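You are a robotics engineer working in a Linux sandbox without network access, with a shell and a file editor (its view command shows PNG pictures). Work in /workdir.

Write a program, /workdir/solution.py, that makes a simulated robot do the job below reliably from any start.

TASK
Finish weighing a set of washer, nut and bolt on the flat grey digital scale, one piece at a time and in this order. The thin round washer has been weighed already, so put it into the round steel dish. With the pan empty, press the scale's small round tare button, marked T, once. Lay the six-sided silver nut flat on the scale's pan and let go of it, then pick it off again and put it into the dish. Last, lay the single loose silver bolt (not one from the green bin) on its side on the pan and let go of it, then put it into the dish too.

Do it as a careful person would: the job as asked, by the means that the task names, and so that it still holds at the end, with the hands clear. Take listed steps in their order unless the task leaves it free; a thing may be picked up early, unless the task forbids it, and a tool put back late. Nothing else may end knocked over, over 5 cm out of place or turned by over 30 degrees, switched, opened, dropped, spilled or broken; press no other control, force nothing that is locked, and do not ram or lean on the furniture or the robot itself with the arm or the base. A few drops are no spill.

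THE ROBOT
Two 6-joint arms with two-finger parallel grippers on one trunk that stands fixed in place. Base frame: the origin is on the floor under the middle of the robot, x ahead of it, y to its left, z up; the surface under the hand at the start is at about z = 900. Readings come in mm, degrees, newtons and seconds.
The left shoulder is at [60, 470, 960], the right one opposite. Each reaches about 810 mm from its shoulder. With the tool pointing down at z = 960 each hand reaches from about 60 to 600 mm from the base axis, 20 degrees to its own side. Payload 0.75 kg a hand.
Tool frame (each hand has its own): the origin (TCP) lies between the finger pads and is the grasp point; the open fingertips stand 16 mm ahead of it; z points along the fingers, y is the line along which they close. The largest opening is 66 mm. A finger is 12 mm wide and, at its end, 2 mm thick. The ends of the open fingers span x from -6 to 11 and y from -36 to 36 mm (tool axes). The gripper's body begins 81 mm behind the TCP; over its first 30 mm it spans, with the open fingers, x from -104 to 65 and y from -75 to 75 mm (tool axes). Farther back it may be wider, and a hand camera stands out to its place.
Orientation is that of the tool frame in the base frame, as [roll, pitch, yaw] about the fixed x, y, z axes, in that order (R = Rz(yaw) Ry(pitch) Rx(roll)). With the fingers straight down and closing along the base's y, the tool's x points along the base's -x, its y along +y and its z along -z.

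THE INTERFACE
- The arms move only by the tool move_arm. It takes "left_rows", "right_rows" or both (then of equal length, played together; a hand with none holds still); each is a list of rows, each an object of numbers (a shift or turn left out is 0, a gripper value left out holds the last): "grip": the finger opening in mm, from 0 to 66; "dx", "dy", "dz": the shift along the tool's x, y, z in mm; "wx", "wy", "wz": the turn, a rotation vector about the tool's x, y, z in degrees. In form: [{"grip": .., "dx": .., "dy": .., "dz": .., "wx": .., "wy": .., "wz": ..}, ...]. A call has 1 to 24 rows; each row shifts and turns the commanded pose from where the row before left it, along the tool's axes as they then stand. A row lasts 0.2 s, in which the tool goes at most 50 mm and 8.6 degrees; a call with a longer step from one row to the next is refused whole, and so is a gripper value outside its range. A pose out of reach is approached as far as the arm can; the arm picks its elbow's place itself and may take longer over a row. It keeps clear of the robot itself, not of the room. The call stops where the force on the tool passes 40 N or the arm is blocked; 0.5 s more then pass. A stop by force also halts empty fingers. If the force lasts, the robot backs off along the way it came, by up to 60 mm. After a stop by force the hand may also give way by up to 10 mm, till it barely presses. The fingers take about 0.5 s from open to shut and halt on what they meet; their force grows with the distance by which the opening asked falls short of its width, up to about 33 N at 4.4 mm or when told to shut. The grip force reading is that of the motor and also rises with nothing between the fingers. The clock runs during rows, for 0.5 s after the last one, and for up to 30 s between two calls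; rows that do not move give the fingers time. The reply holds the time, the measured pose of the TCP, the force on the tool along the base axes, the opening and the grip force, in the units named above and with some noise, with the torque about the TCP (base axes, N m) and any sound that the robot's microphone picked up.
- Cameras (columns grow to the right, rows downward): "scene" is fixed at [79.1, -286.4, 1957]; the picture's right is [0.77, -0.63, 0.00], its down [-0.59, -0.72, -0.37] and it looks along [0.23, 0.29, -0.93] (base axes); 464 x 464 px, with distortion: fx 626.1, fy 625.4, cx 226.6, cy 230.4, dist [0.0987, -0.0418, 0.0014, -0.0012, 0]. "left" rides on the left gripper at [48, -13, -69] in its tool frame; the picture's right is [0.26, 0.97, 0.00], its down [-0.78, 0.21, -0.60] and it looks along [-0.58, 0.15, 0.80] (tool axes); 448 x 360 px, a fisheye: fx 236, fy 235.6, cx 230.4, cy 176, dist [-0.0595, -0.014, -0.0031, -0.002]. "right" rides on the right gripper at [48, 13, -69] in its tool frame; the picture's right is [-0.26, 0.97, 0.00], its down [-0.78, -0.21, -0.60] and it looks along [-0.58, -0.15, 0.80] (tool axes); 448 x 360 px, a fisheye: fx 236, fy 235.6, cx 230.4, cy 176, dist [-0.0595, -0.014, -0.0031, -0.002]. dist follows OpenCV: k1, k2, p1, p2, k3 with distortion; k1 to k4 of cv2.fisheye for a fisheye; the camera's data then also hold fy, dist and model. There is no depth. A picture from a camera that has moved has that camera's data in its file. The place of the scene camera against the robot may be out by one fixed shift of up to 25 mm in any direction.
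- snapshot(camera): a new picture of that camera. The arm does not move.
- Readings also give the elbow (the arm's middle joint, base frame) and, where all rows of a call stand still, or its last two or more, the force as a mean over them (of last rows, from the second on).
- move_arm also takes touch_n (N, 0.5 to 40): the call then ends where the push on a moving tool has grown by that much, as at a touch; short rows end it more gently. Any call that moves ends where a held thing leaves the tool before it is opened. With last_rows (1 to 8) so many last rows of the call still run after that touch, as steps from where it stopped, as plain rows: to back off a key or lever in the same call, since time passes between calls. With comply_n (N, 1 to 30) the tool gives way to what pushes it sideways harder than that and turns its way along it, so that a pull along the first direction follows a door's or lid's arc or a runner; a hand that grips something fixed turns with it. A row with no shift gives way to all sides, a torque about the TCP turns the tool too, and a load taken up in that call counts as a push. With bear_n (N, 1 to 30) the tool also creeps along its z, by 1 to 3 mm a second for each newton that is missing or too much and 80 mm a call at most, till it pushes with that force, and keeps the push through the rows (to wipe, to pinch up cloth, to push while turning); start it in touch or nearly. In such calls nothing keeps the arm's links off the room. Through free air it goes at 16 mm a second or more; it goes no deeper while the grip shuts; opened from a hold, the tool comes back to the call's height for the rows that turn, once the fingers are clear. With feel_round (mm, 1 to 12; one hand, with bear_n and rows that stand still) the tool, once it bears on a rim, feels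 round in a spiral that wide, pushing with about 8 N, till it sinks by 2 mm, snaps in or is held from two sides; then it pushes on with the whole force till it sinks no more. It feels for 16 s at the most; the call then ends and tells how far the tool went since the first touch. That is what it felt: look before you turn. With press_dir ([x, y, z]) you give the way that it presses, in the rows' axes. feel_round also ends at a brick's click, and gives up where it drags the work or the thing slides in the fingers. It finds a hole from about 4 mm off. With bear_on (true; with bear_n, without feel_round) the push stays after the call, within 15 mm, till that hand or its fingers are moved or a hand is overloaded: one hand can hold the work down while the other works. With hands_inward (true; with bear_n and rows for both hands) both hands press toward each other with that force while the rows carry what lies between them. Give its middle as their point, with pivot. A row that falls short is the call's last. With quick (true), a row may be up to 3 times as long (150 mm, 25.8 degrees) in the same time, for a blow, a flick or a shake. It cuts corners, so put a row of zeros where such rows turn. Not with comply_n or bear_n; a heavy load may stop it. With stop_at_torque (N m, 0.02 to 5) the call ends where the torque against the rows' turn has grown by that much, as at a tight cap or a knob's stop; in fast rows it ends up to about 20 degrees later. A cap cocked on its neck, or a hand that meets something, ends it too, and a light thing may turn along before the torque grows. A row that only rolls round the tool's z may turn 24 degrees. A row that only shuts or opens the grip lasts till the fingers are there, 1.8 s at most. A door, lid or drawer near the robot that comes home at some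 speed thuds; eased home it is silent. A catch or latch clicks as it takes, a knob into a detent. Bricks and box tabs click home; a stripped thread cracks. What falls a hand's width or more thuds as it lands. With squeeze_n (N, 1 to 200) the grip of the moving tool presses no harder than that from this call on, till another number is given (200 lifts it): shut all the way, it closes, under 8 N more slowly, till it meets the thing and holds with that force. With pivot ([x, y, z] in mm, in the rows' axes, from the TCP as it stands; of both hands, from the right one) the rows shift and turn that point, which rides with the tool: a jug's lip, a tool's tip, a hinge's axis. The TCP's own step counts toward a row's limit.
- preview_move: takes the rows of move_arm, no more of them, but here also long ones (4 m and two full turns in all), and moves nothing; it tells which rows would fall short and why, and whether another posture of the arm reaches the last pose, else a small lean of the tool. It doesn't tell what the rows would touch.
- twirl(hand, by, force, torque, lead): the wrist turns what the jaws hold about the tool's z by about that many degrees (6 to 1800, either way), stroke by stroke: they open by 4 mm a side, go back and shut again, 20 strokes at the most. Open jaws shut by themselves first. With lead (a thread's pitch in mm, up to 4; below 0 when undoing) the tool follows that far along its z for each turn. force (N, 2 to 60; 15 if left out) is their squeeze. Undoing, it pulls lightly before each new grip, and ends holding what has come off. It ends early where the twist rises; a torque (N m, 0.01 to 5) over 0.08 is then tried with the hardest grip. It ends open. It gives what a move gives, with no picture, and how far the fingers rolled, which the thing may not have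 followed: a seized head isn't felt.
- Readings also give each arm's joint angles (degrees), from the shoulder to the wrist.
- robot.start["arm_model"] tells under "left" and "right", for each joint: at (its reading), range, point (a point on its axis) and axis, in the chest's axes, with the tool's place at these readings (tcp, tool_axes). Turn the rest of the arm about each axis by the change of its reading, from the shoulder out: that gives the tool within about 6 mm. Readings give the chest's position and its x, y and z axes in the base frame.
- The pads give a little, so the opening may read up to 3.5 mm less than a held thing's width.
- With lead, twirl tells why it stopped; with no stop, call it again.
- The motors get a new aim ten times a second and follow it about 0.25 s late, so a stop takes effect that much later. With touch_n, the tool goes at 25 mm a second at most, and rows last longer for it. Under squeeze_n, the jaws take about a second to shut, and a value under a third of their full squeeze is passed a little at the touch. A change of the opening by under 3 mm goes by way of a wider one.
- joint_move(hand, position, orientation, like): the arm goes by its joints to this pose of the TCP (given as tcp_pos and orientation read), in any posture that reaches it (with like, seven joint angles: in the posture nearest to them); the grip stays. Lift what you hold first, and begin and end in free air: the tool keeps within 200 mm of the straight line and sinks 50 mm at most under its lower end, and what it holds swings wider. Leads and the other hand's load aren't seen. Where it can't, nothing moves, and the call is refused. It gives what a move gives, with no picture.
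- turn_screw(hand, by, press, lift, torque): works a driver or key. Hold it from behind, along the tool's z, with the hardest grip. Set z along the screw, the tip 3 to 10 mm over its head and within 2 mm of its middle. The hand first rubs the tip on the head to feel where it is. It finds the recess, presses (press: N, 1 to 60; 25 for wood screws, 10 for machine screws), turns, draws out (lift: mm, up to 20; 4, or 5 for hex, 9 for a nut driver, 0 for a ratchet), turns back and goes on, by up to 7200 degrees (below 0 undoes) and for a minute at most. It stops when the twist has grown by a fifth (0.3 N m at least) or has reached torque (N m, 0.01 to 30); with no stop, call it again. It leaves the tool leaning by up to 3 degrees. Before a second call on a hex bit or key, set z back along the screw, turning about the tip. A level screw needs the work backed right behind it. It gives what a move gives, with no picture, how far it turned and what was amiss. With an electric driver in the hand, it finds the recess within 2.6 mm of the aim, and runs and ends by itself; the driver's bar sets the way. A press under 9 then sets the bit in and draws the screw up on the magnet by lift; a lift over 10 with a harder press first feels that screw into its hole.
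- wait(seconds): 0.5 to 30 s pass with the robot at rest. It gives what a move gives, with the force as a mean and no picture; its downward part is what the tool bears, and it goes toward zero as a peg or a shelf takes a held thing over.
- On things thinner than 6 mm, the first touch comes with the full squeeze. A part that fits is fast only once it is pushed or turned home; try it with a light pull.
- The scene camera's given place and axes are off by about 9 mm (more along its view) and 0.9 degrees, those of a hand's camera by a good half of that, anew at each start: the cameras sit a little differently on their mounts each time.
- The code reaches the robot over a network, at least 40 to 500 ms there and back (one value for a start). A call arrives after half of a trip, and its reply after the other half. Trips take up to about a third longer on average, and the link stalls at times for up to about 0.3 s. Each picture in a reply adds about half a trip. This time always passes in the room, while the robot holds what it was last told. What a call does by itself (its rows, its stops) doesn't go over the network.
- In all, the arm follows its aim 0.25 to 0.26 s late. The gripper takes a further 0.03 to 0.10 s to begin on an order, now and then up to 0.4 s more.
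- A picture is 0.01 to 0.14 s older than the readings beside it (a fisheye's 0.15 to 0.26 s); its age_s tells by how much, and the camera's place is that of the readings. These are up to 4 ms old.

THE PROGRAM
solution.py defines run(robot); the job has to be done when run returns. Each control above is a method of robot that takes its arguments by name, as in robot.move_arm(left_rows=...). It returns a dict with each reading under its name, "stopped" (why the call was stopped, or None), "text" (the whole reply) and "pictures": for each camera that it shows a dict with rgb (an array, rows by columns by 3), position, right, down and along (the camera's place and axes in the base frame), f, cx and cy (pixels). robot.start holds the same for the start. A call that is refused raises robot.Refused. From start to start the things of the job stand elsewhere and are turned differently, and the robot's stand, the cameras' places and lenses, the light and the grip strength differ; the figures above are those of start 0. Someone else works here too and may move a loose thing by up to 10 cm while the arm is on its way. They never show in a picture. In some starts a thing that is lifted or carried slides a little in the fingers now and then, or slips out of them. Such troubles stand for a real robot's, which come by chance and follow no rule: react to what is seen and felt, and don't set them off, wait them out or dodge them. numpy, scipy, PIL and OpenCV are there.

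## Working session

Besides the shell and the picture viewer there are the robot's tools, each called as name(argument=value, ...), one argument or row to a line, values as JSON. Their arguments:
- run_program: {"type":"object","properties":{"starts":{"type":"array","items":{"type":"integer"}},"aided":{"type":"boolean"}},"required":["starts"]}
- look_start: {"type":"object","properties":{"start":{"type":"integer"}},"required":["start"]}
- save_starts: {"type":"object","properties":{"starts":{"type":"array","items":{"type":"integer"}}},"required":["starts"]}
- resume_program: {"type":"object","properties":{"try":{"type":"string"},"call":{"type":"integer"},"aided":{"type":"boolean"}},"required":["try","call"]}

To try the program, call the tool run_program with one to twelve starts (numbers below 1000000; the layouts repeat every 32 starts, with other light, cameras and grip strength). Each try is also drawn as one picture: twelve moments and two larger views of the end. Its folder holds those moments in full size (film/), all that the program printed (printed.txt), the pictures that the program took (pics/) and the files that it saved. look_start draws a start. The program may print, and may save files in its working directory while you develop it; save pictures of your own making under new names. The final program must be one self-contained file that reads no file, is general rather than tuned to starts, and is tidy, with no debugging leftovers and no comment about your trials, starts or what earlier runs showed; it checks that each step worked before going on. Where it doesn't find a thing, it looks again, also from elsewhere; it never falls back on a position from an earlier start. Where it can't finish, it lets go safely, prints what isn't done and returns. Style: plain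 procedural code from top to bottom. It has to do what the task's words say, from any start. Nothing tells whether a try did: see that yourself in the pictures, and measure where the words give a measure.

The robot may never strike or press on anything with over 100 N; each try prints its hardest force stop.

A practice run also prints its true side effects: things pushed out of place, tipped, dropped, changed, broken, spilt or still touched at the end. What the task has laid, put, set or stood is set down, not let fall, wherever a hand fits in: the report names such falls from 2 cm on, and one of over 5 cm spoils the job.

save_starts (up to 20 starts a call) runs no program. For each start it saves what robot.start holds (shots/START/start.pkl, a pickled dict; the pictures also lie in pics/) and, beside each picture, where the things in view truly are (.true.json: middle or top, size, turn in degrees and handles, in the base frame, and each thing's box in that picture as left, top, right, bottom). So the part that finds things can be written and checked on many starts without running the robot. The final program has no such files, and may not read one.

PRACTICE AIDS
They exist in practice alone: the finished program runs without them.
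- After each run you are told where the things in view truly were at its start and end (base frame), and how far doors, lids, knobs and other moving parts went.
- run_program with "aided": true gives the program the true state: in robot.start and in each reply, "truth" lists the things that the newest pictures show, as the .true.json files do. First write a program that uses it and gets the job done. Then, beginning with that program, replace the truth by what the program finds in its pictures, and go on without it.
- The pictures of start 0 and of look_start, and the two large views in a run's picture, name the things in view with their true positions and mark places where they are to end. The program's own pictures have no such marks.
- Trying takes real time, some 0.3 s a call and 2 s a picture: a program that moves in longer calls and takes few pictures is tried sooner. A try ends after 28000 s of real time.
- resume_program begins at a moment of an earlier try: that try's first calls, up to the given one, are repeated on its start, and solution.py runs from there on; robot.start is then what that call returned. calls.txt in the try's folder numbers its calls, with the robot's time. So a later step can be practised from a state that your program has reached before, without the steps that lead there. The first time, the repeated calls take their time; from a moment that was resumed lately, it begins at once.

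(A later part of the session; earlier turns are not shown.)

```bash
cd /workdir; cat src/30_see.py src/35_clutter.py
```

```text
# ---------------------------------------------------------------- finding the pieces and the dish

def rim_edges(sides, radius, z, face, crease, parts=1):
    """Samples of the edge round one end of a prism whose end faces along `face` * z.

    A row holds a point, the edge's run there, the normals of the two faces that
    meet, and how much the edge counts where both faces are in sight.
    """
    normal = way(np.repeat(np.arange(sides) * 360.0 / sides + 90, parts))
    run = np.cross(UP, normal) * 2 * abs(radius) * np.tan(np.pi / sides) / parts
    points = radius * normal + run * np.tile(np.arange(parts) - (parts - 1) / 2, sides)[:, None] + z * UP
    return np.c_[points, run, normal, 0 * normal + face * UP, np.full(len(run), crease)]


def side_edges(sides, radius, low, high, crease, parts):
    """Samples of the edges along a prism, in the same form."""
    angles = np.repeat(np.arange(sides) * 360.0 / sides + 90, parts)
    heights = np.tile(low + (np.arange(parts) + 0.5) * (high - low) / parts, sides)
    points = radius / np.cos(np.pi / sides) * way(angles + 180 / sides) + heights[:, None] * UP
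    return np.c_[points, 0 * points + (high - low) / parts * UP, way(angles), way(angles + 360 / sides),
                 np.full(len(points), crease)]


def make_shape(first, second, period, step, border, disc=None, thread=None, R=np.eye(3), lift=0.0):
    """A thing's looks: two groups of edges that must both show, turned by R and lifted.

    period: the turn after which it looks the same; step: the spacing of a search for it;
    border: points on the plain ground round it; disc: [middle, normal, radius] of a
    part that hides what is behind it, or of a hole to look through if the radius is below 0;
    thread: points on a part that glints.
    """
    edges = np.vstack(first + second)
    edges[:, :12] = (edges[:, :12].reshape(-1, 3) @ R.T).reshape(-1, 12)
    edges[:, 2] += lift
    return dict(edges=edges, group=np.arange(len(edges)) >= len(np.vstack(first)), period=period, step=step,
                border=border, disc=disc, thread=thread)


SHAPES = {
    "washer": make_shape([rim_edges(20, 11.9, 2.8, 1, 0.6), rim_edges(20, 11.9, 0.5, -1, 0)],
                         [rim_edges(14, -5.6, 2.8, 1, 1)], 0, 2.5, circle(19, 1.0, 16)[0]),
    "nut": make_shape([rim_edges(6, 8.4, 7.6, 1, 0.6, 3), rim_edges(6, 8.4, 0.4, -1, 0, 3),
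                       side_edges(6, 8.4, 1, 7, 0.3, 2)],
                      [rim_edges(12, -4.2, 8, 1, 1)], 60, 2.5, circle(19, 4.0, 16)[0]),
    "bolt": make_shape([rim_edges(6, 8.5, 28.7, 1, 0.6, 2), rim_edges(6, 8.5, 23.4, -1, 0.6, 2),
                        side_edges(6, 8.5, 23.4, 28.7, 0.3, 1)],
                       [side_edges(10, 4.5, -29, 22, 0, 6), rim_edges(10, 4.5, -29, -1, 0.6)], 360, 3.5,
                       rectangle((46, 20), 12, 9)[0] + 7 * UP, (np.array([26.0, 0, 9.3]), way(0.0), 9.0),
                       grid(np.arange(-26, 19, 4), [-2, 0, 2], [6.5]), turn(1, 87.2) @ turn(2, 90), 8.1),
    "dish": make_shape([rim_edges(48, RIM_RADIUS, RIM_Z - BENCH_Z, 1, 1)], [rim_edges(32, -FLOOR_RADIUS, 3.0, 1, 0.7)],
                       0, 4.0, circle(RIM_RADIUS + 30, 15.0, 16)[0], ((RIM_Z - BENCH_Z) * UP, UP, -RIM_RADIUS)),
}


def edge_field(view, spread):
    """Layers: the doubled angle of sharp edges (so that light on dark and dark on light look alike) as
    two components, their strength, where the picture counts, and where it glints."""
    power = sharpness(view) ** 2
    strength = power / (0.5 * power + 0.5 * blur(power, 2.0) + 0.014 ** 2)
    doubled = 2 * np.angle(slope(view["light"]))
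    shine = blur(cv2.morphologyEx(view["light"], cv2.MORPH_TOPHAT, brush(5)), 1.0)
    layers = np.dstack([strength * np.cos(doubled), strength * np.sin(doubled), strength, np.ones_like(power),
                        0.8 * shine / (shine + 0.15) + 0.45 * strength])
    return blur(layers.astype(np.float32) * cv2.erode(view["seen"], np.ones((3, 3)))[..., None], spread)


def placed(poses, points):
    """World places of points given in the axes of each pose [x, y, z, yaw]."""
    return poses[:, None, :3] + points @ turn(2, -poses[:, 3])


def match(view, field, shape, poses):
    """How well a shape at each pose fits the picture's edges, with plain ground round it.

    Edges that run in the shape's main direction count for less, so that a straight line doesn't pass for it.
    """
    edges, R = shape["edges"], turn(2, poses[:, 3])
    sight = (view["place"] - poses[:, :3])[:, None] @ R - edges[:, :3]
    facing = (sight * edges[:, 6:9]).sum(-1) > 0, (sight * edges[:, 9:12]).sum(-1) > 0
    weight = np.where(facing[0] != facing[1], 1.0, facing[0] * edges[:, 12])
    if shape["disc"] is not None:
        middle, normal, radius = shape["disc"]
        depth = (middle - edges[:, :3]) @ normal
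        share = depth / (sight @ normal + 1e-9)
        off = np.linalg.norm(edges[:, :3] + share[..., None] * sight - middle, axis=-1)
        weight[(share > 0.001) & (np.sign(radius) * off < radius) & (np.abs(depth) > 4)] = 0
    row, column = np.nonzero(weight)
    points = poses[row, :3] + np.einsum("nij,nj->ni", R[row], edges[column, :3])
    uv = project(view, points)
    run = (project(view, points + 0.1 * np.einsum("nij,nj->ni", R[row], edges[column, 3:6])) - uv) @ [1, 1j]
    weight = weight[row, column] * (np.abs(run) + 1e-6)
    across = -np.exp(2j * np.angle(run))
    bias = np.bincount(row, weight * across.real) - 1j * np.bincount(row, weight * across.imag)
    weight *= np.exp(-1.8 * (across * bias[row]).real / np.bincount(row, weight)[row])
    fit = sample(field[..., 0], uv) * across.real + sample(field[..., 1], uv) * across.imag
    total, seen, fit = (np.bincount(2 * row + shape["group"][column], weight * value, 2 * len(poses)).reshape(-1, 2)
                        for value in (1.0, sample(field[..., 3], uv), fit))
    groups = fit / (np.maximum(seen, 0.75 * total) + 1e-6)
    border = sample(field[..., 2], project(view, placed(poses, shape["border"])), 0.3).mean(1)
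    score = groups @ [0.6, 0.4] - 0.2 * np.ptp(groups, axis=1) - 0.6 * border
    if shape["thread"] is None:
        return score
    return 0.7 * (score + sample(field[..., 4], project(view, placed(poses, shape["thread"]))).mean(1)) - 0.17


def turned(places, period):
    """Poses at each place, every 15 degrees of the period."""
    turns = np.arange(0, max(period, 1), 15.0)
    return np.c_[np.repeat(places, len(turns), axis=0), np.tile(turns, len(places))]


def best_apart(poses, scores, count, gap, twist=360.0):
    """Indices of the best poses that differ by more than the gap or the twist, the best first."""
    kept, left = [], np.argsort(-scores)
    while len(kept) < count and len(left):
        kept.append(left[0])
        alike = (apart(poses[left], poses[left[0]]) < gap) & (np.abs(wrap(poses[left, 3] - poses[left[0], 3])) < twist)
        left = left[~alike]
    return kept


def seek_shape(view, name, places):
    """The best matches of a thing's edges near these places, as (score, pose), the best first."""
    shape, step = SHAPES[name], SHAPES[name]["step"]
    if not len(places):
        return []
    size = np.median(np.linalg.norm(places - view["place"], axis=1)) / view["lens"]["f"]
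    coarse, fine = edge_field(view, np.clip(0.4 * step / size, 0.6, 4.0)), edge_field(view, 0.6)
    if name in PIECES:
        edginess = sample(blur(fine[..., 2], 5.0 / size), project(view, places + PIECES[name]["height"] / 2 * UP))
        places = places[edginess >= min(0.1, edginess.max())]
    poses = turned(places, shape["period"])
    scores = np.concatenate([match(view, coarse, shape, poses[k:k + 2000]) for k in range(0, len(poses), 2000)])
    nudges = step * grid([0, -1, 1], [0, -1, 1], [0], [0, -3, 3] if shape["period"] else [0])
    for count, gap, stride in ((80, 1.2, 0.4), (40, 1.2, 0.3), (12, 3, 0.25), (8, 3, 0.2), (6, 3, 0.1), (6, 3, 0.1)):
        trials = poses[best_apart(poses, scores, count, gap * step, 5 * gap * step), None] + stride * nudges
        fits = match(view, fine, shape, trials.reshape(-1, 4)).reshape(len(trials), -1)
        poses, scores = trials[np.arange(len(trials)), fits.argmax(1)], fits.max(1)
    return [(scores[k], poses[k]) for k in best_apart(poses, scores, 4, 30.0)]


def seek_speck(cell, view, name, places):
    """The same for the nut or the bolt in the scene picture, where they are too small to show their edges.

    There the nut is a shiny speck with a dark hole and the bolt a shiny bar, each alone on the open bench.
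    """
    light = view["light"]
    opened, closed = (cv2.morphologyEx(light, kind, brush(4)) for kind in (cv2.MORPH_OPEN, cv2.MORPH_CLOSE))
    busy, shiny = (contrast / (contrast + 0.3) for contrast in (closed - opened, light - opened))
    rough = blur(busy + 2 * np.clip(bench_level(cell, view, "light") - 0.7 - light, 0, 0.5), 1.0)
    uv = project(view, places + 6 * UP)
    poses = turned(places[(sample(busy, uv) > 0.3) & (sample(blur(rough, 10), uv) < 0.65)], 180 * (name == "bolt"))

    def at(image, points):
        return sample(image, project(view, placed(poses, points)), 0.5)

    def taken(points):
        return ((beyond_scale(cell["scale"], points) < 10) | (apart(points, cell["dish"]) < RIM_RADIUS + 10)
                | (points[..., 0] < cell["front"] + 12))

    if name == "bolt":
        body = grid(np.arange(-24, 25, 6), [-1.5, 1.5], [7])
        scores = 0.7 * at(shiny, body).mean(1) - at(blur(busy, 2), grid([-42, 42], [0], [7])).min(1)
    else:
        body, top = circle(4, 6, 8)[0], circle(6.3, 8, 12)[0]
        hole = np.sort(at(light, top), axis=1)[:, 2] - at(light, 8 * UP[None])[:, 0]
        scores = 0.7 * at(shiny, top).mean(1) + 0.4 * np.clip(hole, -0.5, 0.6)
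    border = np.vstack([SHAPES[name]["border"], SHAPES[name]["border"] * [1.4, 1.4, 1.0]])
    scores += at(busy, body).mean(1) - 0.7 * at(busy, body).std(1) - 0.35 * taken(placed(poses, body)).mean(1)
    scores -= np.where(taken(placed(poses, border)), 0.2, at(rough, border)).mean(1)
    scores -= 0.3 * sum(apart(poses, pose) < 45 for other, pose in cell["pieces"].items() if other != name)
    scores -= 0.015 * depth_in_equipment(cell, poses[:, :3]) + 0.002 * np.maximum(poses[:, 0] - cell["scale"][0], 0)
    return [(scores[k], poses[k]) for k in best_apart(poses, scores, 4, 35.0)]


def open_places(cell, view, name, middle, reach):
    """A grid of places round `middle` that a view shows well and that nothing else is known to take up."""
    scale, step = cell["scale"], SHAPES[name]["step"]
    span = np.arange(-np.ceil(reach / step), np.ceil(reach / step) + 1) * step
    places = grid(span + middle[0], span + middle[1], [BENCH_Z])
    places = places[(apart(places, middle) <= reach) & (places[:, 0] > cell["front"])
                    & (apart(places, view["place"]) < 3.2 * (view["place"][2] - BENCH_Z))]
    places = places[sample(view["seen"], project(view, places + 12 * UP)) > 0.5]
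    if name == "dish":
        return places[beyond_scale(scale, places) > FLOOR_RADIUS - 10]
    places[:, 2] = ground(cell, places)
    sight = view["place"] - places
    seen_on = places + sight * np.maximum(SCALE_Z - PIECES[name]["height"] - places[:, 2:], 0) / sight[:, 2:]
    free = (depth_in_equipment(cell, places) < 14) & ((places[:, 2] == SCALE_Z) | (beyond_scale(scale, seen_on) > 0))
    free &= apart(places, on_scale(scale, BUTTON_AT)) > 15
    free &= beyond_scale(scale, places, DISPLAY_AT, DISPLAY_HALF) > (18 if name == "bolt" else 3)
    for other, pose in cell["pieces"].items():
        if other != name:
            middles, radii = footprint(other, pose)
            free &= (apart(places[:, None], middles) > radii + 3).all(1)
    return places[free]


def find(cell, view, name, near, reach):
    """A thing's pose in a hand view, or None.

    Close to where it is expected, weaker evidence will do; the more so if its place is known within a short reach.
    Where grasps have failed, it takes more.
    """
    best, found, trust = 0.38, None, 0.16 if reach < 50 else 0.06
    for radius in (16.0, reach):
        for score, pose in seek_shape(view, name, open_places(cell, view, name, near, radius)):
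            score += trust * np.clip((35 - apart(pose, near)) / 20, 0, 1)
            score -= 0.04 * min(sum(apart(pose, failed) < 12 for failed in cell["failed"]), 3)
            if score > best:
                best, found = score, pose
        if best > 0.44 + trust:
            break
    return found


def sight_from_afar(cell, view, name, middle, reach):
    """Likely poses of a thing in a scene view, as (score, pose), the best first."""
    places = open_places(cell, view, name, middle, reach)
    return seek_speck(cell, view, name, places) if name in ("nut", "bolt") else seek_shape(view, name, places)


# ---------------------------------------------------------------- the rest of the bench

def bench_level(cell, view, layer):
    """What a layer of the scene view reads on the bench round the scale."""
    return np.median(sample(view[layer], project(view, on_scale(cell["scale"], rectangle(SCALE_HALF + 25, 30, 10)[0]))))


def bench_front(cell, view):
    """The x of the bench's front edge, where the scene view takes on the bench's tint or its glare."""
    alike = np.where(view["has_tint"], blur(view["tint"], 1.0) > bench_level(cell, view, "tint") - 0.04,
                     view["light"] > 5.0)
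    places, uv = level_map(view, np.r_[cell["scale"][0] - 220, cell["scale"][1], BENCH_Z], (110, 360), 3.0)
    votes = sample((0.25 - alike) * view["seen"], uv).sum(1)
    return places[np.cumsum(votes).argmax(), 0, 0]


def map_equipment(cell, view):
    """Note where the scene view shows other equipment: broad patches of sharp edges and what hangs on them."""
    size = np.linalg.norm(on_scale(cell["scale"], 0 * UP) - view["place"]) / view["lens"]["f"]
    sharp = ((sharpness(view) > 0.02) * view["seen"]).astype(np.uint8)
    for outline in (on_scale(cell["scale"], rectangle(SCALE_HALF + 18, 30, 10)[0]),
                    cell["dish"] + circle(RIM_RADIUS + 25)[0]):
        cv2.fillConvexPoly(sharp, cv2.convexHull(np.round(project(view, outline)).astype(np.int32)), 0)
    _, labels, stats, _ = cv2.connectedComponentsWithStats(sharp)
    sharp[stats[labels, cv2.CC_STAT_AREA] < 12] = 0
    joined = cv2.morphologyEx(sharp, cv2.MORPH_CLOSE, brush(26 / size))
    broad = cv2.morphologyEx(joined, cv2.MORPH_OPEN, brush(30 / size))
    labels = cv2.connectedComponents(joined)[1]
    free = ~np.isin(labels, labels[broad > 0]) | (sharp == 0)
    cell["equipment"] = dict(view, depth=cv2.distanceTransform(broad, cv2.DIST_L2, 3) * size,
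                             room=cv2.distanceTransform(free.astype(np.uint8), cv2.DIST_L2, 3))


def depth_in_equipment(cell, places):
    """How far places lie within the other equipment, which stands beside the scale and all behind it."""
    view, ahead = cell["equipment"], places[:, 0] - cell["scale"][0]
    depth = np.maximum(sample(view["depth"], project(view, places + 10 * UP)), ahead - SCALE_HALF[0] + 14)
    return depth * (ahead > -SCALE_HALF[0] / 2) * (beyond_scale(cell["scale"], places) > 0)


def equipment_cost(cell, spots, radii):
    """Cost of balls that, seen from above, overlap other equipment or the unseen beyond the picture.

    Heights are unknown, so the cost is mild; it counts from the scale's near edge on, as the work is in front.
    """
    view, spots = cell["equipment"], np.minimum(spots, [np.inf, np.inf, BENCH_Z + 110])
    uv, corner = project(view, spots), np.array(view["room"].shape[::-1]) - 1
    size = (spots - view["place"]) @ view["axes"][:, 2] / view["lens"]["f"]
    to_equipment = sample(view["room"], np.clip(uv, 0, corner)) * size - radii
    to_border = np.minimum(uv, corner - uv).min(-1) * size - radii
    cost = 3.0 * np.clip(1 - to_equipment / 20, 0, 2) ** 2 + 0.7 * np.clip(-to_border / 20, 0, 2) ** 2
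    return (cost * np.clip((spots[..., 0] - cell["scale"][0]) / SCALE_HALF[0] + 0.8, 0, 1)).sum(-1)
```

```bash
cd /workdir; cat src/40_plan.py src/50_act.py
```

```text
# ---------------------------------------------------------------- planning

def footprint(name, pose):
    """Middles and radii of the discs that a piece at [x, y, z, yaw] covers."""
    along, radii = np.array(PIECES[name]["discs"], float).T
    return pose[..., None, :3] + along[:, None] * way(pose[..., 3])[..., None, :], radii


def shortfall(gap, margin):
    """A cost that starts where a gap falls below the margin and is steep from touching on."""
    return (np.maximum(1 - gap / margin, 0) ** 2 * 6 + np.clip(-gap * 4, 0, 40)).sum(-1)


def strain(arm, stances):
    """Cost of coming near the end of a joint's range. With a straight elbow, friction reads as a large force."""
    q = stance_joints(arm, stances)
    over = np.stack([(56 if arm["sightings"] else 72) - q[:, 2], q[:, 2] - 140, np.abs(q[:, 3]) - 75,
                     35 - q[:, 4], q[:, 4] - 108, np.abs(q[:, 5]) - 140], -1)
    return ((np.maximum(over, 0) / [11, 6, 14, 10, 6, 12]) ** 4).sum(-1)


def hazard(cell, arm, stances, opening, skip=None):
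    """Cost of stances, for strained joints and for the gripper's nearness to things."""
    finger = FINGER_BALLS + [0, opening / 2, 0, 0]
    balls = np.vstack([finger, finger * [1, -1, 1, 1], BODY_BALLS])
    p, R = stance_pose(stances)
    spots, radii = p[:, None] + balls[:, :3] @ np.swapaxes(R, 1, 2), balls[:, 3]
    is_body = np.arange(len(balls)) >= 2 * len(finger)
    margin, z = np.where(is_body, 14.0, 7.0), spots[..., 2]

    def gap_to(beside, top):
        return np.hypot(np.maximum(beside, 0), np.maximum(z - top, 0)) - radii

    cost = strain(arm, stances) + shortfall(np.where(is_body, z - BENCH_Z - radii, 99), margin)
    may_hit = is_body | (stances[:, 2:3] < SCALE_Z - 4)
    cost += shortfall(np.where(may_hit, gap_to(beyond_scale(cell["scale"], spots), SCALE_Z + 2), 99), margin)
    wall = complex(RIM_RADIUS - FLOOR_RADIUS, RIM_Z - FLOOR_Z)
    from_foot = apart(spots, cell["dish"]) - FLOOR_RADIUS + 1j * (z - FLOOR_Z)
    cost += shortfall(np.abs(from_foot - np.clip((from_foot / wall).real, 0, 1) * wall) - radii - 1, margin)
    for name, pose in cell["pieces"].items():
        if name != skip:
            middles, sizes = footprint(name, pose)
            beside = (apart(spots[..., None, :], middles) - sizes).min(-1)
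            cost += 0.3 * shortfall(gap_to(beside, pose[2] + PIECES[name]["height"]), margin / 2)
    return cost + equipment_cost(cell, spots, radii)


def grasps(name, pose):
    """Stances that straddle a piece."""
    period = PIECES[name]["period"] or 15
    turns = grid(pose[3] + np.arange(0, 360, period), LEANS)
    return np.c_[np.tile(pose[:3], (len(turns), 1)), turns]


def berths(cell, name, goal):
    """Places [x, y, z, yaw] for a piece on the pan or in the dish, and their costs."""
    headings = np.arange(-135, 136, 15)
    if goal == "pan":
        poses = grid(np.arange(-54, 55, 18), np.arange(-48, 49, 16), [0], headings)
        cost = (apart(poses, 0 * UP) / 32) ** 2
        poses[:, :3] = on_scale(cell["scale"], poses[:, :3] + PAN_AT)
        middles, radii = footprint(name, poses)
        fits = (beyond_scale(cell["scale"], middles, PAN_AT, PAN_HALF) + radii).max(1) < -9
    else:
        poses = grid(np.arange(-24, 25, 6), np.arange(-24, 25, 6), [FLOOR_Z], headings)
        cost = (name != "bolt") * (1 - apart(poses, 0 * UP) / 24)
        poses[:, :2] += cell["dish"][:2]
        middles, radii = footprint(name, poses)
        fits = (apart(middles, cell["dish"]) + radii).max(1) < FLOOR_RADIUS - 4
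    for other, pose in cell["pieces"].items():
        if other != name and apart(pose, poses[0]) < 150:
            others, sizes = footprint(other, pose)
            gap = (apart(middles[:, :, None], others) - radii[:, None] - sizes).min((1, 2))
            cost = cost + 0.3 * shortfall(gap[:, None], 5.0) + (name == "nut") * np.clip(gap, 0, 30) / 15
    return poses[fits], cost[fits]


def awkward(arm, stances):
    """A mild preference for upright fingers that point away from the shoulder."""
    return (wrap(stances[:, 3] - outward(arm, stances)) / 60) ** 2 + (stances[:, 4] / 30) ** 2


def ready_arms(cell):
    arms = [arm for arm in cell["arms"] if arm["sightings"]]
    if not arms:
        raise Trouble("neither hand camera could be calibrated")
    return arms


def plan_landing(cell, arm, name, goal, leans):
    """For each lean, the best stance in which to set a piece down, and its cost."""
    poses, base_cost = berths(cell, name, goal)
    found, costs = [], []
    for lean in leans:
        stances = np.c_[poses, np.full(len(poses), lean)]
        cost = base_cost + awkward(arm, stances)
        best = np.argsort(cost + strain(arm, stances))[:400]
        stances = stances[best]
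        cost = (cost[best] + hazard(cell, arm, stances, PIECES[name]["straddle"][1] + 3, name)
                + strain(arm, lifted(stances)))
        found.append(stances[cost.argmin()])
        costs.append(cost.min())
    return np.array(found), np.array(costs)


def plan_transfer(cell, name, goal):
    """Choose the arm, the grasp and the opening that suit both the piece's place and its goal."""
    stances = grasps(name, cell["pieces"][name])
    options = []
    for arm in ready_arms(cell):
        landing = plan_landing(cell, arm, name, goal, LEANS)[1]
        cost = (landing + ((stances[:, 4:] - LEANS) / PIECES[name]["tilt"]) ** 2).min(1)
        cost += awkward(arm, stances) + strain(arm, lifted(stances)) + 1.0 * arm["parked"]
        cost += (np.maximum(stances[:, 4] - PIECES[name]["lean"], 0) / 7) ** 2
        cost += hazard(cell, arm, backed(stances, HIGH), 66.0, name)
        for failed in cell["failed"] + cell["unseen"]:
            cost += 4.0 * (np.abs(wrap(stances[:, 3:] - failed[3:])).sum(1) + apart(stances, failed) < 25)
        for extra, opening in zip((0.0, 2.0), PIECES[name]["straddle"]):
            total = cost + extra + hazard(cell, arm, stances, opening, name)
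            options.append((total.min(), arm, stances[total.argmin()], opening))
    return min(options, key=lambda option: option[0])[1:]


def plan_press(cell, spot):
    """Choose the arm and the stance in which to press a spot with shut fingers."""
    stances = grasps("washer", np.r_[spot, 0.0])
    options = []
    for arm in ready_arms(cell):
        cost = (awkward(arm, stances) + hazard(cell, arm, stances, 0.0) + 1.0 * arm["parked"]
                + hazard(cell, arm, backed(stances, HIGH), 66.0) + (stances[:, 4] / 25) ** 2)
        options.append((cost.min(), arm, stances[cost.argmin()]))
    return min(options, key=lambda option: option[0])[1:]


def spill_risk(cell, path):
    """Cost of carrying a piece where a slip would do harm: past the dish, over the button, or off the bench."""
    from_dish = apart(path, cell["dish"])
    passes_dish = from_dish.min() < RIM_RADIUS + 15 and from_dish[[0, -1]].min() > RIM_RADIUS
    over_button = np.clip((45 - apart(path, on_scale(cell["scale"], BUTTON_AT)).min()) / 15, 0, 1)
    return 3.0 * passes_dish + 1.5 * over_button + 0.3 * max(cell["front"] + 25 - path[:, 0].min(), 0)


def plan_route(cell, arm, a, b, opening):
    """Stops from stance a to stance b: straight, or by way of a point off that line."""
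    middle = between(arm, a, b, [0.5])[0]
    detours = [np.zeros(5)] + [np.r_[reach * way(heading)[:2], 0, 0, 0]
                               for reach in (50, 110) for heading in range(0, 360, 45)]
    best = np.inf, None
    for detour in detours:
        via = middle + detour
        via[3] += outward(arm, via) - outward(arm, middle)
        path = np.vstack([between(arm, *leg, np.linspace(0, 1, 12)) for leg in ((a, via), (via, b))])
        cost = hazard(cell, arm, path, opening, arm["holds"]).mean() + (apart(a, via) + apart(via, b)) / 100
        if arm["holds"]:
            cost += spill_risk(cell, path)
        if cost < best[0] - 0.1:
            best = cost, [via, b] if detour.any() else [b]
    return best[1]


# ---------------------------------------------------------------- moving about

def travel(cell, arm, goal, grip=None):
    """Rise, cross over and come down. A held piece is carried low, so that a slip does no harm."""
    height = CARRY_Z if arm["holds"] else CRUISE_Z
    start, end = stance_now(arm), np.array(goal, float)
    if apart(start, end) < 60 and min(start[2], end[2]) > CARRY_Z - 5:
        glide(cell, arm, goal, pace=20.0, grip=grip)
        return
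    start[2], end[2] = max(start[2], height - 3), max(end[2], height)
    if not arm["holds"]:
        start, end = eased(arm, start, 45.0), eased(arm, end, 45.0)
    stops = plan_route(cell, arm, start, end, grip or arm["opening"])
    glide(cell, arm, start, *stops, goal, pace=22.0 if arm["holds"] else 40.0, grip=grip)


def park(cell, arm):
    """Take a hand out to its own side, clear of the work and of the scene camera's view."""
    if not arm["parked"]:
        heading = 18.0 * np.sign(arm["shoulder"][1])
        start = stance_now(arm)
        start = eased(arm, raised(start, max(CRUISE_Z + 25 - start[2], 0)), 45.0)
        goal = np.r_[(arm["shoulder"] + 300 * way(heading))[:2], BENCH_Z + 160, heading, 8.0]
        stops = plan_route(cell, arm, start, goal, 66.0) if "equipment" in cell else [goal]
        glide(cell, arm, start, *stops, pace=45.0, grip=66.0)
        arm["parked"] = True


def vantage(cell, arm, spot, height, swing=0.0):
    """A free stance from which the hand camera sees a spot, turned by about `swing` from the arm's line."""
    turns = grid(outward(arm, spot) + swing + np.arange(-40, 41, 10), LEANS, np.arange(0, 161, 20))
    stances = np.c_[np.tile(spot[:3] + height * UP, (len(turns), 1)), turns[:, :2]]
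    stances[:, :3] -= way(turns[:, 0]) * (turns[:, 2] + height * np.tan(np.radians(turns[:, 1])))[:, None]
    cost = (hazard(cell, arm, stances, 66.0) + (wrap(turns[:, 0] - outward(arm, spot) - swing) / 20) ** 2
            + ((turns[:, 1] - 20) / 20) ** 2 + ((turns[:, 2] - 40) / 40) ** 2)
    return stances[cost.argmin()]


def call_on(cell, arm):
    """Make room for this arm."""
    for other in cell["arms"]:
        if other is not arm:
            park(cell, other)


def calibrate(cell, arm):
    """Look at the scale from several sides to learn where this hand and its camera really are."""
    call_on(cell, arm)
    shots = []
    for swing, height in ((0, 110), (35, 95), (-35, 95), (0, 75), (15, 140), (-15, 140)):
        travel(cell, arm, vantage(cell, arm, on_scale(cell["scale"], 0 * UP), height, swing), grip=66.0)
        shots.append((hand_view(cell, arm), arm["q"]))
        views = [view for view, _ in shots]
        if len(shots) >= 3 and (calibrate_mount(arm, views) or any(calibrate_mount(arm, [view]) for view in views)):
            if calibrate_joints(cell, arm, shots):
                return


# ---------------------------------------------------------------- looking for things

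def locate_scale(cell):
    """Find the scale in the scene picture, which also corrects that camera, or else with a hand camera."""
    yaws = np.arange(0, 360, 4)
    view = scene_view(cell)
    slack = [1, 0.1, 30, 10] if "scale" in cell else [8, 0.4, 30, 10]
    view, scale, edges = fit_scale(view, seek_scale(view, WORK_MIDDLE, [150, 350], yaws)[1], slack, (5, 3, 2))
    if len(edges["uv"]) >= 90:
        cell["scale"], cell["overhead"] = scale, (view["place"], view["axes"])
        return
    for arm in cell["arms"]:
        for side in (0.3, 0.0):
            stance = np.r_[WORK_MIDDLE[0] - 110, side * arm["shoulder"][1], BENCH_Z + 190, 0.0, 20.0]
            stance[3] = 0.6 * outward(arm, stance)
            glide(cell, arm, stance, pace=40.0)
            view = hand_view(cell, arm)
            guess = seek_scale(view, WORK_MIDDLE, [150, 250], yaws)[1]
            _, scale, edges = fit_scale(view, guess, [15, 4, 30, 10], (12, 8, 4, 2))
            if len(edges["uv"]) >= 90:
                park(cell, arm)
                cell["scale"] = scale
                return
        park(cell, arm)
    raise Trouble("the scale wasn't found")


def glance(cell, name, spot, height, swing=0.0):
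    """Look for a thing round a spot, with the hand that gets there more easily. Gives its pose or None."""
    options = []
    for arm in ready_arms(cell):
        stance = vantage(cell, arm, np.r_[spot[:2], BENCH_Z + 10], height, swing)
        options.append((hazard(cell, arm, stance[None], 66.0)[0] + 3.0 * arm["parked"], arm, stance))
    cost, arm, stance = min(options, key=lambda option: option[0])
    if cost > 25:
        return None
    call_on(cell, arm)
    travel(cell, arm, stance, grip=66.0)
    return find(cell, look(cell, arm), name, spot, 140.0)


def search(cell, name, last):
    """Look for a thing round its last place, then where the scene camera suggests, then all over the bench."""
    for height, swing in ((70, 0), (100, 45)):
        pose = glance(cell, name, last, height, swing)
        if pose is not None:
            return pose
    for arm in cell["arms"]:
        park(cell, arm)
    hints = sight_from_afar(cell, scene_view(cell), name, cell["scale"], 450.0)
    hints.sort(key=lambda hint: 0.001 * max(apart(hint[1], last), 110) - hint[0])
    sweep = grid(cell["scale"][0] + np.array([-160, -40]), cell["scale"][1] + np.arange(-360, 361, 120), [BENCH_Z])
    for spot in [pose for _, pose in hints[:3]] + list(sweep[np.argsort(apart(sweep, last))]):
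        pose = glance(cell, name, spot, 75, -15)
        if pose is not None:
            return pose
    raise Trouble("the %s wasn't found" % name)


def survey(cell):
    """With both hands out of the way, map the scale, the dish, the pieces not yet seen, and the rest."""
    for arm in cell["arms"]:
        park(cell, arm)
    locate_scale(cell)
    view, pan = scene_view(cell), on_scale(cell["scale"], PAN_AT)
    cell["front"] = bench_front(cell, view)
    hints = sight_from_afar(cell, view, "dish", pan, 400.0)
    dish_is_clear = bool(hints) and hints[0][0] > 0.32
    cell["dish"] = hints[0][1][:3] if hints else np.r_[cell["front"], pan[1], BENCH_Z]
    map_equipment(cell, view)
    for name, reach in (("washer", 100.0), ("bolt", 450.0), ("nut", 450.0)):
        if name not in cell["pieces"]:
            hints = sight_from_afar(cell, view, name, pan, reach)
            cell["pieces"][name] = hints[0][1] if hints else np.r_[pan, 0.0]
    for arm in cell["arms"]:
        if not arm["sightings"]:
            calibrate(cell, arm)
    if not dish_is_clear:
        cell["dish"] = search(cell, "dish", cell["dish"])[:3]
```

```bash
cd /workdir; cat src/60_job.py; cat dev/wrap.py; cat dev/build.sh
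```

```text
# ---------------------------------------------------------------- the steps of the job

def aligned(grasp, name, pose):
    """The grasp, shifted and turned onto a piece's new pose."""
    period = PIECES[name]["period"]
    return np.r_[pose[:3], grasp[3] + (wrap(pose[3] - grasp[3], period) if period else 0.0), grasp[4]]


def home_in(cell, arm, name, grasp, opening):
    """Come down over a piece by sight. Gives the grasp, or None if a new plan is needed.

    Where the hand's shadow hides a piece that other views keep showing in the same place, it goes by those.
    """
    in_shadow = sum(apart(grasp, unseen) < 8 for unseen in cell["unseen"]) >= 2
    for height in (HIGH, LOW, LOW, LOW):
        pose = find(cell, look(cell, arm), name, grasp, 130.0 if height == HIGH else 40.0)
        if pose is not None:
            cell["pieces"][name] = pose
        elif not in_shadow:
            if height == HIGH:
                cell["pieces"][name] = search(cell, name, cell["pieces"][name])
            cell["unseen"].append(grasp)
            return None
        before, grasp = grasp, aligned(grasp, name, cell["pieces"][name])
        shift, twist = np.linalg.norm(grasp[:3] - before[:3]), abs(grasp[3] - before[3])
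        if shift > 15 or twist > 15:
            return None
        if height == LOW and shift < 3 and twist < 8:
            break
        glide(cell, arm, backed(grasp, LOW), pace=15.0, grip=opening)
        settle(cell, arm, backed(grasp, LOW), within=3.0)
    return grasp


def pick_up(cell, arm, name, grasp, opening):
    """Close gently on a piece, tighten the grip and lift. Tells whether it is held."""
    call_on(cell, arm)
    travel(cell, arm, backed(grasp, HIGH), grip=66.0)
    grasp = home_in(cell, arm, name, grasp, opening)
    if grasp is None:
        return False
    glide(cell, arm, raised(grasp, 6), grasp, pace=7.0, press=2.5)
    arm["holds"], arm["grasp"], cell["unseen"] = name, grasp, []
    try:
        for squeeze in (GENTLE, PIECES[name]["squeeze"]):
            play(cell, arm, [{"grip": 0.0}], squeeze_n=squeeze)
    except Slip:
        cell["failed"].append(grasp)
        let_go(cell, arm, opening)
        return False
    glide(cell, arm, raised(lifted(grasp), -4), pace=14.0)
    return True


def let_go(cell, arm, opening):
    """Open the fingers a little and draw them up and back."""
    arm["holds"] = None
    play(cell, arm, [{"grip": float(opening)}])
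    here = stance_now(arm)
    foot = raised(here, ground(cell, here) - here[2])
    glide(cell, arm, raised(here, max(CARRY_Z - 4 - here[2], 0)), backed(foot, HIGH), pace=18.0)


def choose_landing(cell, arm, goal):
    """Where to set the held piece down, and the stance over that place.

    A change of lean dips one end of the piece, so both are raised by that much.
    """
    name, lean = arm["holds"], arm["grasp"][4]
    stances, costs = plan_landing(cell, arm, name, goal, LEANS)
    landing = stances[np.argmin(costs + ((LEANS - lean) / PIECES[name]["tilt"]) ** 2)]
    dip = np.sum(PIECES[name]["discs"][0]) * abs(np.sin(np.radians(landing[4] - lean)))
    return raised(landing, dip), raised(lifted(landing), dip)


def approach_dish(cell, arm):
    """Carry the piece over the dish and see where that stands; failing that, draw aside for the scene camera."""
    for _ in range(3):
        over = choose_landing(cell, arm, "dish")[1]
        over[:2] = (cell["dish"] - 15 * way(over[3]))[:2]
        travel(cell, arm, over)
        pose = find(cell, look(cell, arm), "dish", cell["dish"], 130.0)
        if pose is None:
            break
        shift, cell["dish"] = apart(pose, cell["dish"]), pose[:3]
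        if shift < 20:
            return
    travel(cell, arm, lifted(arm["grasp"]))
    hints = sight_from_afar(cell, scene_view(cell), "dish", cell["dish"], 150.0)
    if not hints or hints[0][0] < 0.3:
        raise Trouble("the dish wasn't found")
    cell["dish"] = hints[0][1][:3]


def approach_pan(cell, arm):
    """Carry the piece over the pan and see that the scale still stands there."""
    travel(cell, arm, choose_landing(cell, arm, "pan")[1])
    if look(cell, arm)["scale edges"] < 18:
        raise Trouble("the scale isn't where it was")


def lay_down(cell, arm, landing, over):
    """Lower the held piece and let go. The dish is light and would be dragged along, so it isn't pressed on."""
    name = arm["holds"]
    if np.abs(wrap(stance_now(arm) - over)).max() > 5:
        travel(cell, arm, over)
    glide(cell, arm, raised(landing, 9), pace=10.0)
    if apart(landing, cell["dish"]) < RIM_RADIUS:
        glide(cell, arm, raised(landing, 2.5), pace=5.0)
    else:
        glide(cell, arm, landing, pace=5.0, press=0.5)
    cell["pieces"][name] = under_hand(cell, arm)
    let_go(cell, arm, PIECES[name]["straddle"][1] + 3)


def lies_at(cell, name, goal):
    middles, radii = footprint(name, cell["pieces"][name])
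    if goal == "dish":
        return apart(middles, cell["dish"]).max() < RIM_RADIUS - 6
    return (beyond_scale(cell["scale"], middles, PAN_AT, PAN_HALF) + radii).max() < 0


def move_piece(cell, name, goal):
    """Bring a piece onto the pan or into the dish, and see that it lies there."""
    for _ in range(12):
        arm, grasp, opening = plan_transfer(cell, name, goal)
        try:
            if not pick_up(cell, arm, name, grasp, opening):
                continue
            (approach_pan if goal == "pan" else approach_dish)(cell, arm)
            lay_down(cell, arm, *choose_landing(cell, arm, goal))
            laid = True
        except Slip:
            let_go(cell, arm, PIECES[name]["straddle"][1])
            laid = False
        except Trouble:
            cell["failed"].append(grasp)
            raise
        cell["robot"].wait(seconds=2.0 if goal == "pan" else 0.5)
        expected, view = cell["pieces"][name], look(cell, arm)
        dish = find(cell, view, "dish", cell["dish"], 30.0) if goal == "dish" else None
        if dish is not None:
            cell["dish"] = dish[:3]
        pose = find(cell, view, name, expected, 40.0 if laid else 130.0)
        if pose is None and laid and dish is not None:
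            pose = expected
        cell["pieces"][name] = search(cell, name, expected) if pose is None else pose
        if lies_at(cell, name, goal):
            cell["failed"] = []
            return
    raise Trouble("the %s could not be brought to the %s" % (name, goal))


def press_tare(cell):
    """Press the tare button until it has clicked once."""
    for force in (6.0, 7.5, 9.0, 12.0):
        if cell["tared"]:
            return
        scale = cell["scale"]
        arm, stance = plan_press(cell, on_scale(scale, BUTTON_AT))
        call_on(cell, arm)
        travel(cell, arm, backed(stance, HIGH), grip=66.0)
        if look(cell, arm)["scale edges"] < 30:
            raise Trouble("the scale isn't where it was")
        if cell["scale"] is not scale:
            continue
        glide(cell, arm, raised(stance, LOW), pace=15.0, grip=0.0)
        if look(cell, arm)["scale edges"] < 18 or cell["scale"] is not scale:
            continue
        settle(cell, arm, raised(stance, LOW), within=2.5)
        cell["clicks"] = 0
        try:
            glide(cell, arm, stance, pace=7.0, press=force)
            glide(cell, arm, raised(stance, 25), backed(stance, HIGH), pace=25.0)
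        finally:
            cell["tared"] = cell["clicks"] > 0
    if not cell["tared"]:
        raise Trouble("the tare button didn't click")


def stand_down(cell):
    """Lay what a hand still holds back where it was taken from, and take both hands clear, in two tries."""
    for arm in cell["arms"] * 2:
        try:
            if arm["holds"]:
                lay_down(cell, arm, arm["grasp"], lifted(arm["grasp"]))
            park(cell, arm)
        except (Trouble, cell["robot"].Refused) as trouble:
            print("While clearing the hands: %s." % trouble)


def run(robot):
    cell = dict(robot=robot, arms=[make_arm(robot.start, hand) for hand in HANDS], pieces={}, failed=[], unseen=[],
                clicks=0, tared=False, overhead=camera_pose(robot.start["pictures"]["scene"]))
    steps = [("washer", "dish"), ("tare", "button"), ("nut", "pan"), ("nut", "dish"), ("bolt", "pan"), ("bolt", "dish")]
    for _ in range(4):
        try:
            survey(cell)
            while steps:
                if steps[0][0] == "tare":
                    press_tare(cell)
                else:
                    move_piece(cell, *steps[0])
                steps.pop(0)
        except (Trouble, ValueError, robot.Refused) as trouble:
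            print("Trouble: %s." % trouble)
            del cell["failed"][:-2]
        stand_down(cell)
        if not steps:
            print("Done: the washer, the nut and the bolt lie in the dish.")
            return
    print("Not done: %s." % ", ".join("press tare" if name == "tare" else "%s to the %s" % (name, goal)
                                      for name, goal in steps))


# ======== development harness (not part of the final program)
import pickle as _pickle, traceback as _tb
LOG = []
NOTES = []
STATE = dict(truth={}, cell=None, tag='')
def note(*a, loud=False):
    t = ' '.join(['%6.1f' % STATE.get('time', 0)] + [str(np.round(x, 2 if abs(np.max(x)) < 1 else 1).tolist() if isinstance(x, (np.ndarray, float)) else x) for x in a])
    NOTES.append(t)
    if loud: print(t)
class Spy:
    def __init__(self, robot):
        self.r = robot; self.start = robot.start; self.Refused = robot.Refused; self.n = 0
        self.keep('start', robot.start, {})
    def keep(self, name, r, k):
        for t in r.get('truth') or []: STATE['truth'][t['name']] = t
        STATE['time'] = r.get('time', STATE.get('time', 0))
        d = {a: b for a, b in r.items() if a != 'text' or name != 'snapshot'}
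        d['pictures'] = {c: dict(p) for c, p in (r.get('pictures') or {}).items()} if name in ('start', 'snapshot') else {}
        cell = STATE['cell']; st = None
        if cell and d['pictures']:
            st = dict(scale=cell.get('scale'), dish=cell.get('dish'), overhead=cell.get('overhead'), pieces={a: b.copy() for a, b in cell.get('pieces', {}).items()},
                      arms={a['hand']: {x: y for x, y in a.items() if x != 'sightings'} for a in cell['arms']})
        LOG.append((name, d, dict(n=self.n, tag=STATE['tag'], state=st, args=k)))
        if r.get('stopped'): note('STOPPED', self.n, r['stopped'], loud=True)
        if r.get('heard'): note('SOUND', self.n, r['heard'], loud='click' not in str(r['heard']))
    def __getattr__(self, name):
        f = getattr(self.r, name)
        def g(**k):
            r = f(**k); self.n += 1; self.keep(name, r, k); return r
        return g
def _trace(name, show=None, tag=True):
    f = globals()[name]
    def g(*a, **k):
        old = STATE['tag']; label = ' '.join([name] + [x for x in a if isinstance(x, str)])
        if tag: STATE['tag'] = label
        if a and isinstance(a[0], dict) and 'arms' in a[0]: STATE['cell'] = a[0]
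        try: r = f(*a, **k)
        except Slip as e:
            if name == 'play': note('SLIP', old, e, loud=True)
            raise
        finally: STATE['tag'] = old
        if show: show(label, a, r)
        return r
    globals()[name] = g
_g0 = glide
def glide(cell, arm, *stops, **k):
    _g0(cell, arm, *stops, **k); off = stance_now(arm) - stops[-1]; off[3] = wrap(off[3])
    LOG[-1][2].update(off=off, goal=stops[-1], held=arm['holds'], press=k.get('press', 0), hand=arm['hand'])
def _hits(l, a, r): STATE.setdefault('hits', []).append([(round(float(s), 2), p) for s, p in r[:2]])
def _found(l, a, r):
    hits = STATE.pop('hits', [])
    LOG[-1][2].setdefault('finds', []).append((a[2], np.array(a[3]), r, hits, {k: a[1][k] for k in ('place', 'axes')}))
    note(l, '#%d' % LOG[-1][2]['n'], 'in', STATE['tag'], 'NONE' if r is None else 'd %.1f' % apart(r, a[3]), [[h[0] for h in x] for x in hits], loud=r is None or apart(r, a[3]) > 20)
def _afar(l, a, r): STATE.pop('hits', 0); note(l, [(round(float(s), 2), p.round().tolist()) for s, p in r[:2]])
_trace('play', tag=False)
_trace('seek_shape', _hits, False); _trace('find', _found, False); _trace('sight_from_afar', _afar, False)
_trace('look', lambda l, a, r: note('look #%d' % LOG[-1][2]['n'], r['scale edges']), False)
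_trace('plan_transfer', lambda l, a, r: note(l, r[0]['hand'], r[1], r[2]))
_trace('plan_press', lambda l, a, r: note(l, r[0]['hand'], r[1]))
_trace('calibrate', lambda l, a, r: note(l, a[1]['hand'], a[1]['error'], len(a[1]['sightings'])))
_trace('pick_up', lambda l, a, r: note(l, 'held %.1f' % a[1]['opening'] if r else 'again'))
_trace('move_piece', lambda l, a, r: note(l, 'done'))
_trace('search', lambda l, a, r: note(l, r, loud=True))
_trace('locate_scale', lambda l, a, r: note(l, a[0]['scale']))
for _n in ('home_in', 'press_tare', 'survey', 'approach_dish', 'approach_pan', 'lay_down', 'stand_down'): _trace(_n)
_run = run
def run(robot):
    try:
        spy = Spy(robot); _run(spy); STATE['tag'] = 'end'; spy.snapshot(camera='scene')
    except Exception: print(_tb.format_exc())
    finally:
        _pickle.dump(LOG, open('log.pkl', 'wb')); open('notes.txt', 'w').write('\n'.join(NOTES) + '\n')
#!/bin/bash
# build.sh [extra files...]: solution.py = core + extras
cd /workdir; cat src/*.py "$@" > solution.py; python3 -m py_compile solution.py && wc -l solution.py
```

```bash
cd /workdir; tail -12 src/10_kin.py; head -32 src/20_cam.py; ls runs | tail -20; cat runs/024_start147/notes.txt | tail -60
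```

```text
def lifted(stance):
    """The stance at the height at which pieces are carried."""
    return np.where(np.arange(5) == 2, CARRY_Z, stance)


def backed(stance, by):
    """The stance `by` higher, and drawn back so that the hand camera keeps the place in view."""
    back = np.array(stance, float)
    back[..., :3] += by * (UP - 0.6 * np.tan(np.radians(stance[..., 4:])) * way(stance[..., 3]))
    return back

# ---------------------------------------------------------------- cameras

def camera_pose(picture):
    u, _, vt = np.linalg.svd(np.array([picture["right"], picture["down"], picture["along"]], float).T)
    return np.array(picture["position"], float), u @ vt


def pixels(lens, q):
    """Pixels of points given in the camera's axes."""
    k = lens["dist"]
    if lens["model"] == "fisheye":
        r = np.hypot(q[..., 0], q[..., 1]) + 1e-9
        angle = np.arctan2(r, q[..., 2])
        bent = np.where(angle < 1.3, angle * np.polyval([*k[3::-1], 1.0], angle ** 2), 9.0)
        x, y = q[..., 0] * bent / r, q[..., 1] * bent / r
    else:
        a, b = q[..., 0] / q[..., 2], q[..., 1] / q[..., 2]
        r2 = a * a + b * b
        gain = np.polyval([k[4], k[1], k[0], 1.0], np.minimum(r2, 0.8))
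        x = a * gain + 2 * k[2] * a * b + k[3] * (r2 + 2 * a * a)
        y = b * gain + k[2] * (r2 + 2 * b * b) + 2 * k[3] * a * b
    return np.stack([lens["cx"] + lens["f"] * x, lens["cy"] + lens["fy"] * y], -1)


def project(view, points):
    return pixels(view["lens"], (points - view["place"]) @ view["axes"])


def sample(image, uv, outside=0.0):
    return map_coordinates(image, [uv[..., 1], uv[..., 0]], order=1, cval=outside)

019_start174
019_start175
020_start16
020_start17
020_start18
020_start19
020_start20
020_start21
021_start19
022_start16
022_start17
022_start19
023_start167
023_start19
023_start51
023_start83
024_start115
024_start147
024_start193
024_start51
 210.7 find dish #98 in move_piece nut dish d 0.6 [[0.78]]
 210.7 find nut #98 in move_piece nut dish d 1.8 [[0.48]]
 210.7 move_piece nut dish done
 210.7 plan_transfer bolt pan left [510.7, 273.1, 900.0, 300.0, 30.0] 28
 214.9 look #100 115
 214.9 find bolt #100 in home_in bolt d 6.9 [[0.61]]
 218.0 look #102 33
 218.0 find bolt #102 in home_in bolt d 1.2 [[0.64]]
 227.6 pick_up bolt held 8.6
 232.2 look #108 77
 243.3 look #114 109
 243.3 find bolt #114 in move_piece bolt pan d 0.4 [[0.7]]
 243.3 move_piece bolt pan done
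 243.3 plan_transfer bolt dish left [563.2, 113.7, 918.0, 329.0, 30.0] 28
 245.5 look #116 138
 245.5 find bolt #116 in home_in bolt d 0.5 [[0.67]]
 248.4 look #118 85
 248.4 find bolt #118 in home_in bolt d 0.9 [[0.6]]
 257.5 pick_up bolt held 8.7
 260.6 STOPPED 123 stopped in row 12 (left hand): the held thing left the tool; the commanded pose is now the measured one
 262.2 SLIP approach_dish the bolt slipped from the fingers
 267.3 look #128 20
 267.3 find dish #128 in move_piece bolt dish d 2.4 [[0.91]]
 267.3 find bolt #128 in move_piece bolt dish NONE [[0.32], [0.32, 0.31]]
 274.7 look #130 63
 274.7 find bolt #130 in search bolt d 141.0 [[0.33], [0.43, 0.34]]
 274.7 search bolt [340.0, 5.9, 900.0, 279.2]
 274.7 plan_transfer bolt dish left [340.0, 5.9, 900.0, 279.2, 15.0] 28
 285.2 look #132 7
 285.2 find bolt #132 in home_in bolt NONE [[-0.03], [0.31]]
 289.3 look #134 15
 289.3 find bolt #134 in search bolt NONE [[-0.02], [0.37, 0.32]]
 295.2 look #136 55
 295.2 find bolt #136 in search bolt d 124.9 [[0.04], [0.43]]
 295.2 search bolt [431.2, 91.3, 904.0, -2.6]
 295.2 pick_up bolt again
 295.2 plan_transfer bolt dish left [431.2, 91.3, 904.0, -2.6, 20.0] 28
 300.3 look #138 61
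 300.3 find bolt #138 in home_in bolt d 75.3 [[0.29], [0.6, 0.29]]
 300.3 pick_up bolt again
 300.3 plan_transfer bolt dish left [501.0, 119.4, 918.0, 311.0, 20.0] 17
 308.7 look #140 154
 308.7 find bolt #140 in home_in bolt d 7.7 [[0.45]]
 311.8 look #142 64
 311.8 find bolt #142 in home_in bolt d 4.1 [[0.24], [0.24, 0.24]]
 314.9 look #144 49
 314.9 find bolt #144 in home_in bolt NONE [[0.18], [0.18, 0.18]]
 314.9 pick_up bolt again
 314.9 plan_transfer bolt dish left [498.6, 116.6, 918.0, 327.9, 20.0] 17
 318.6 look #146 142
 318.6 find bolt #146 in home_in bolt d 3.3 [[0.51]]
 321.7 look #148 84
 321.7 find bolt #148 in home_in bolt d 2.2 [[0.32], [0.33, 0.32]]
 331.0 pick_up bolt held 8.8
 333.9 look #154 4
 333.9 find dish #154 in approach_dish d 0.7 [[0.9]]
 344.5 look #161 13
 344.5 find dish #161 in move_piece bolt dish d 0.4 [[0.94]]
 344.5 find bolt #161 in move_piece bolt dish d 3.6 [[0.65]]
 344.5 move_piece bolt dish done
```

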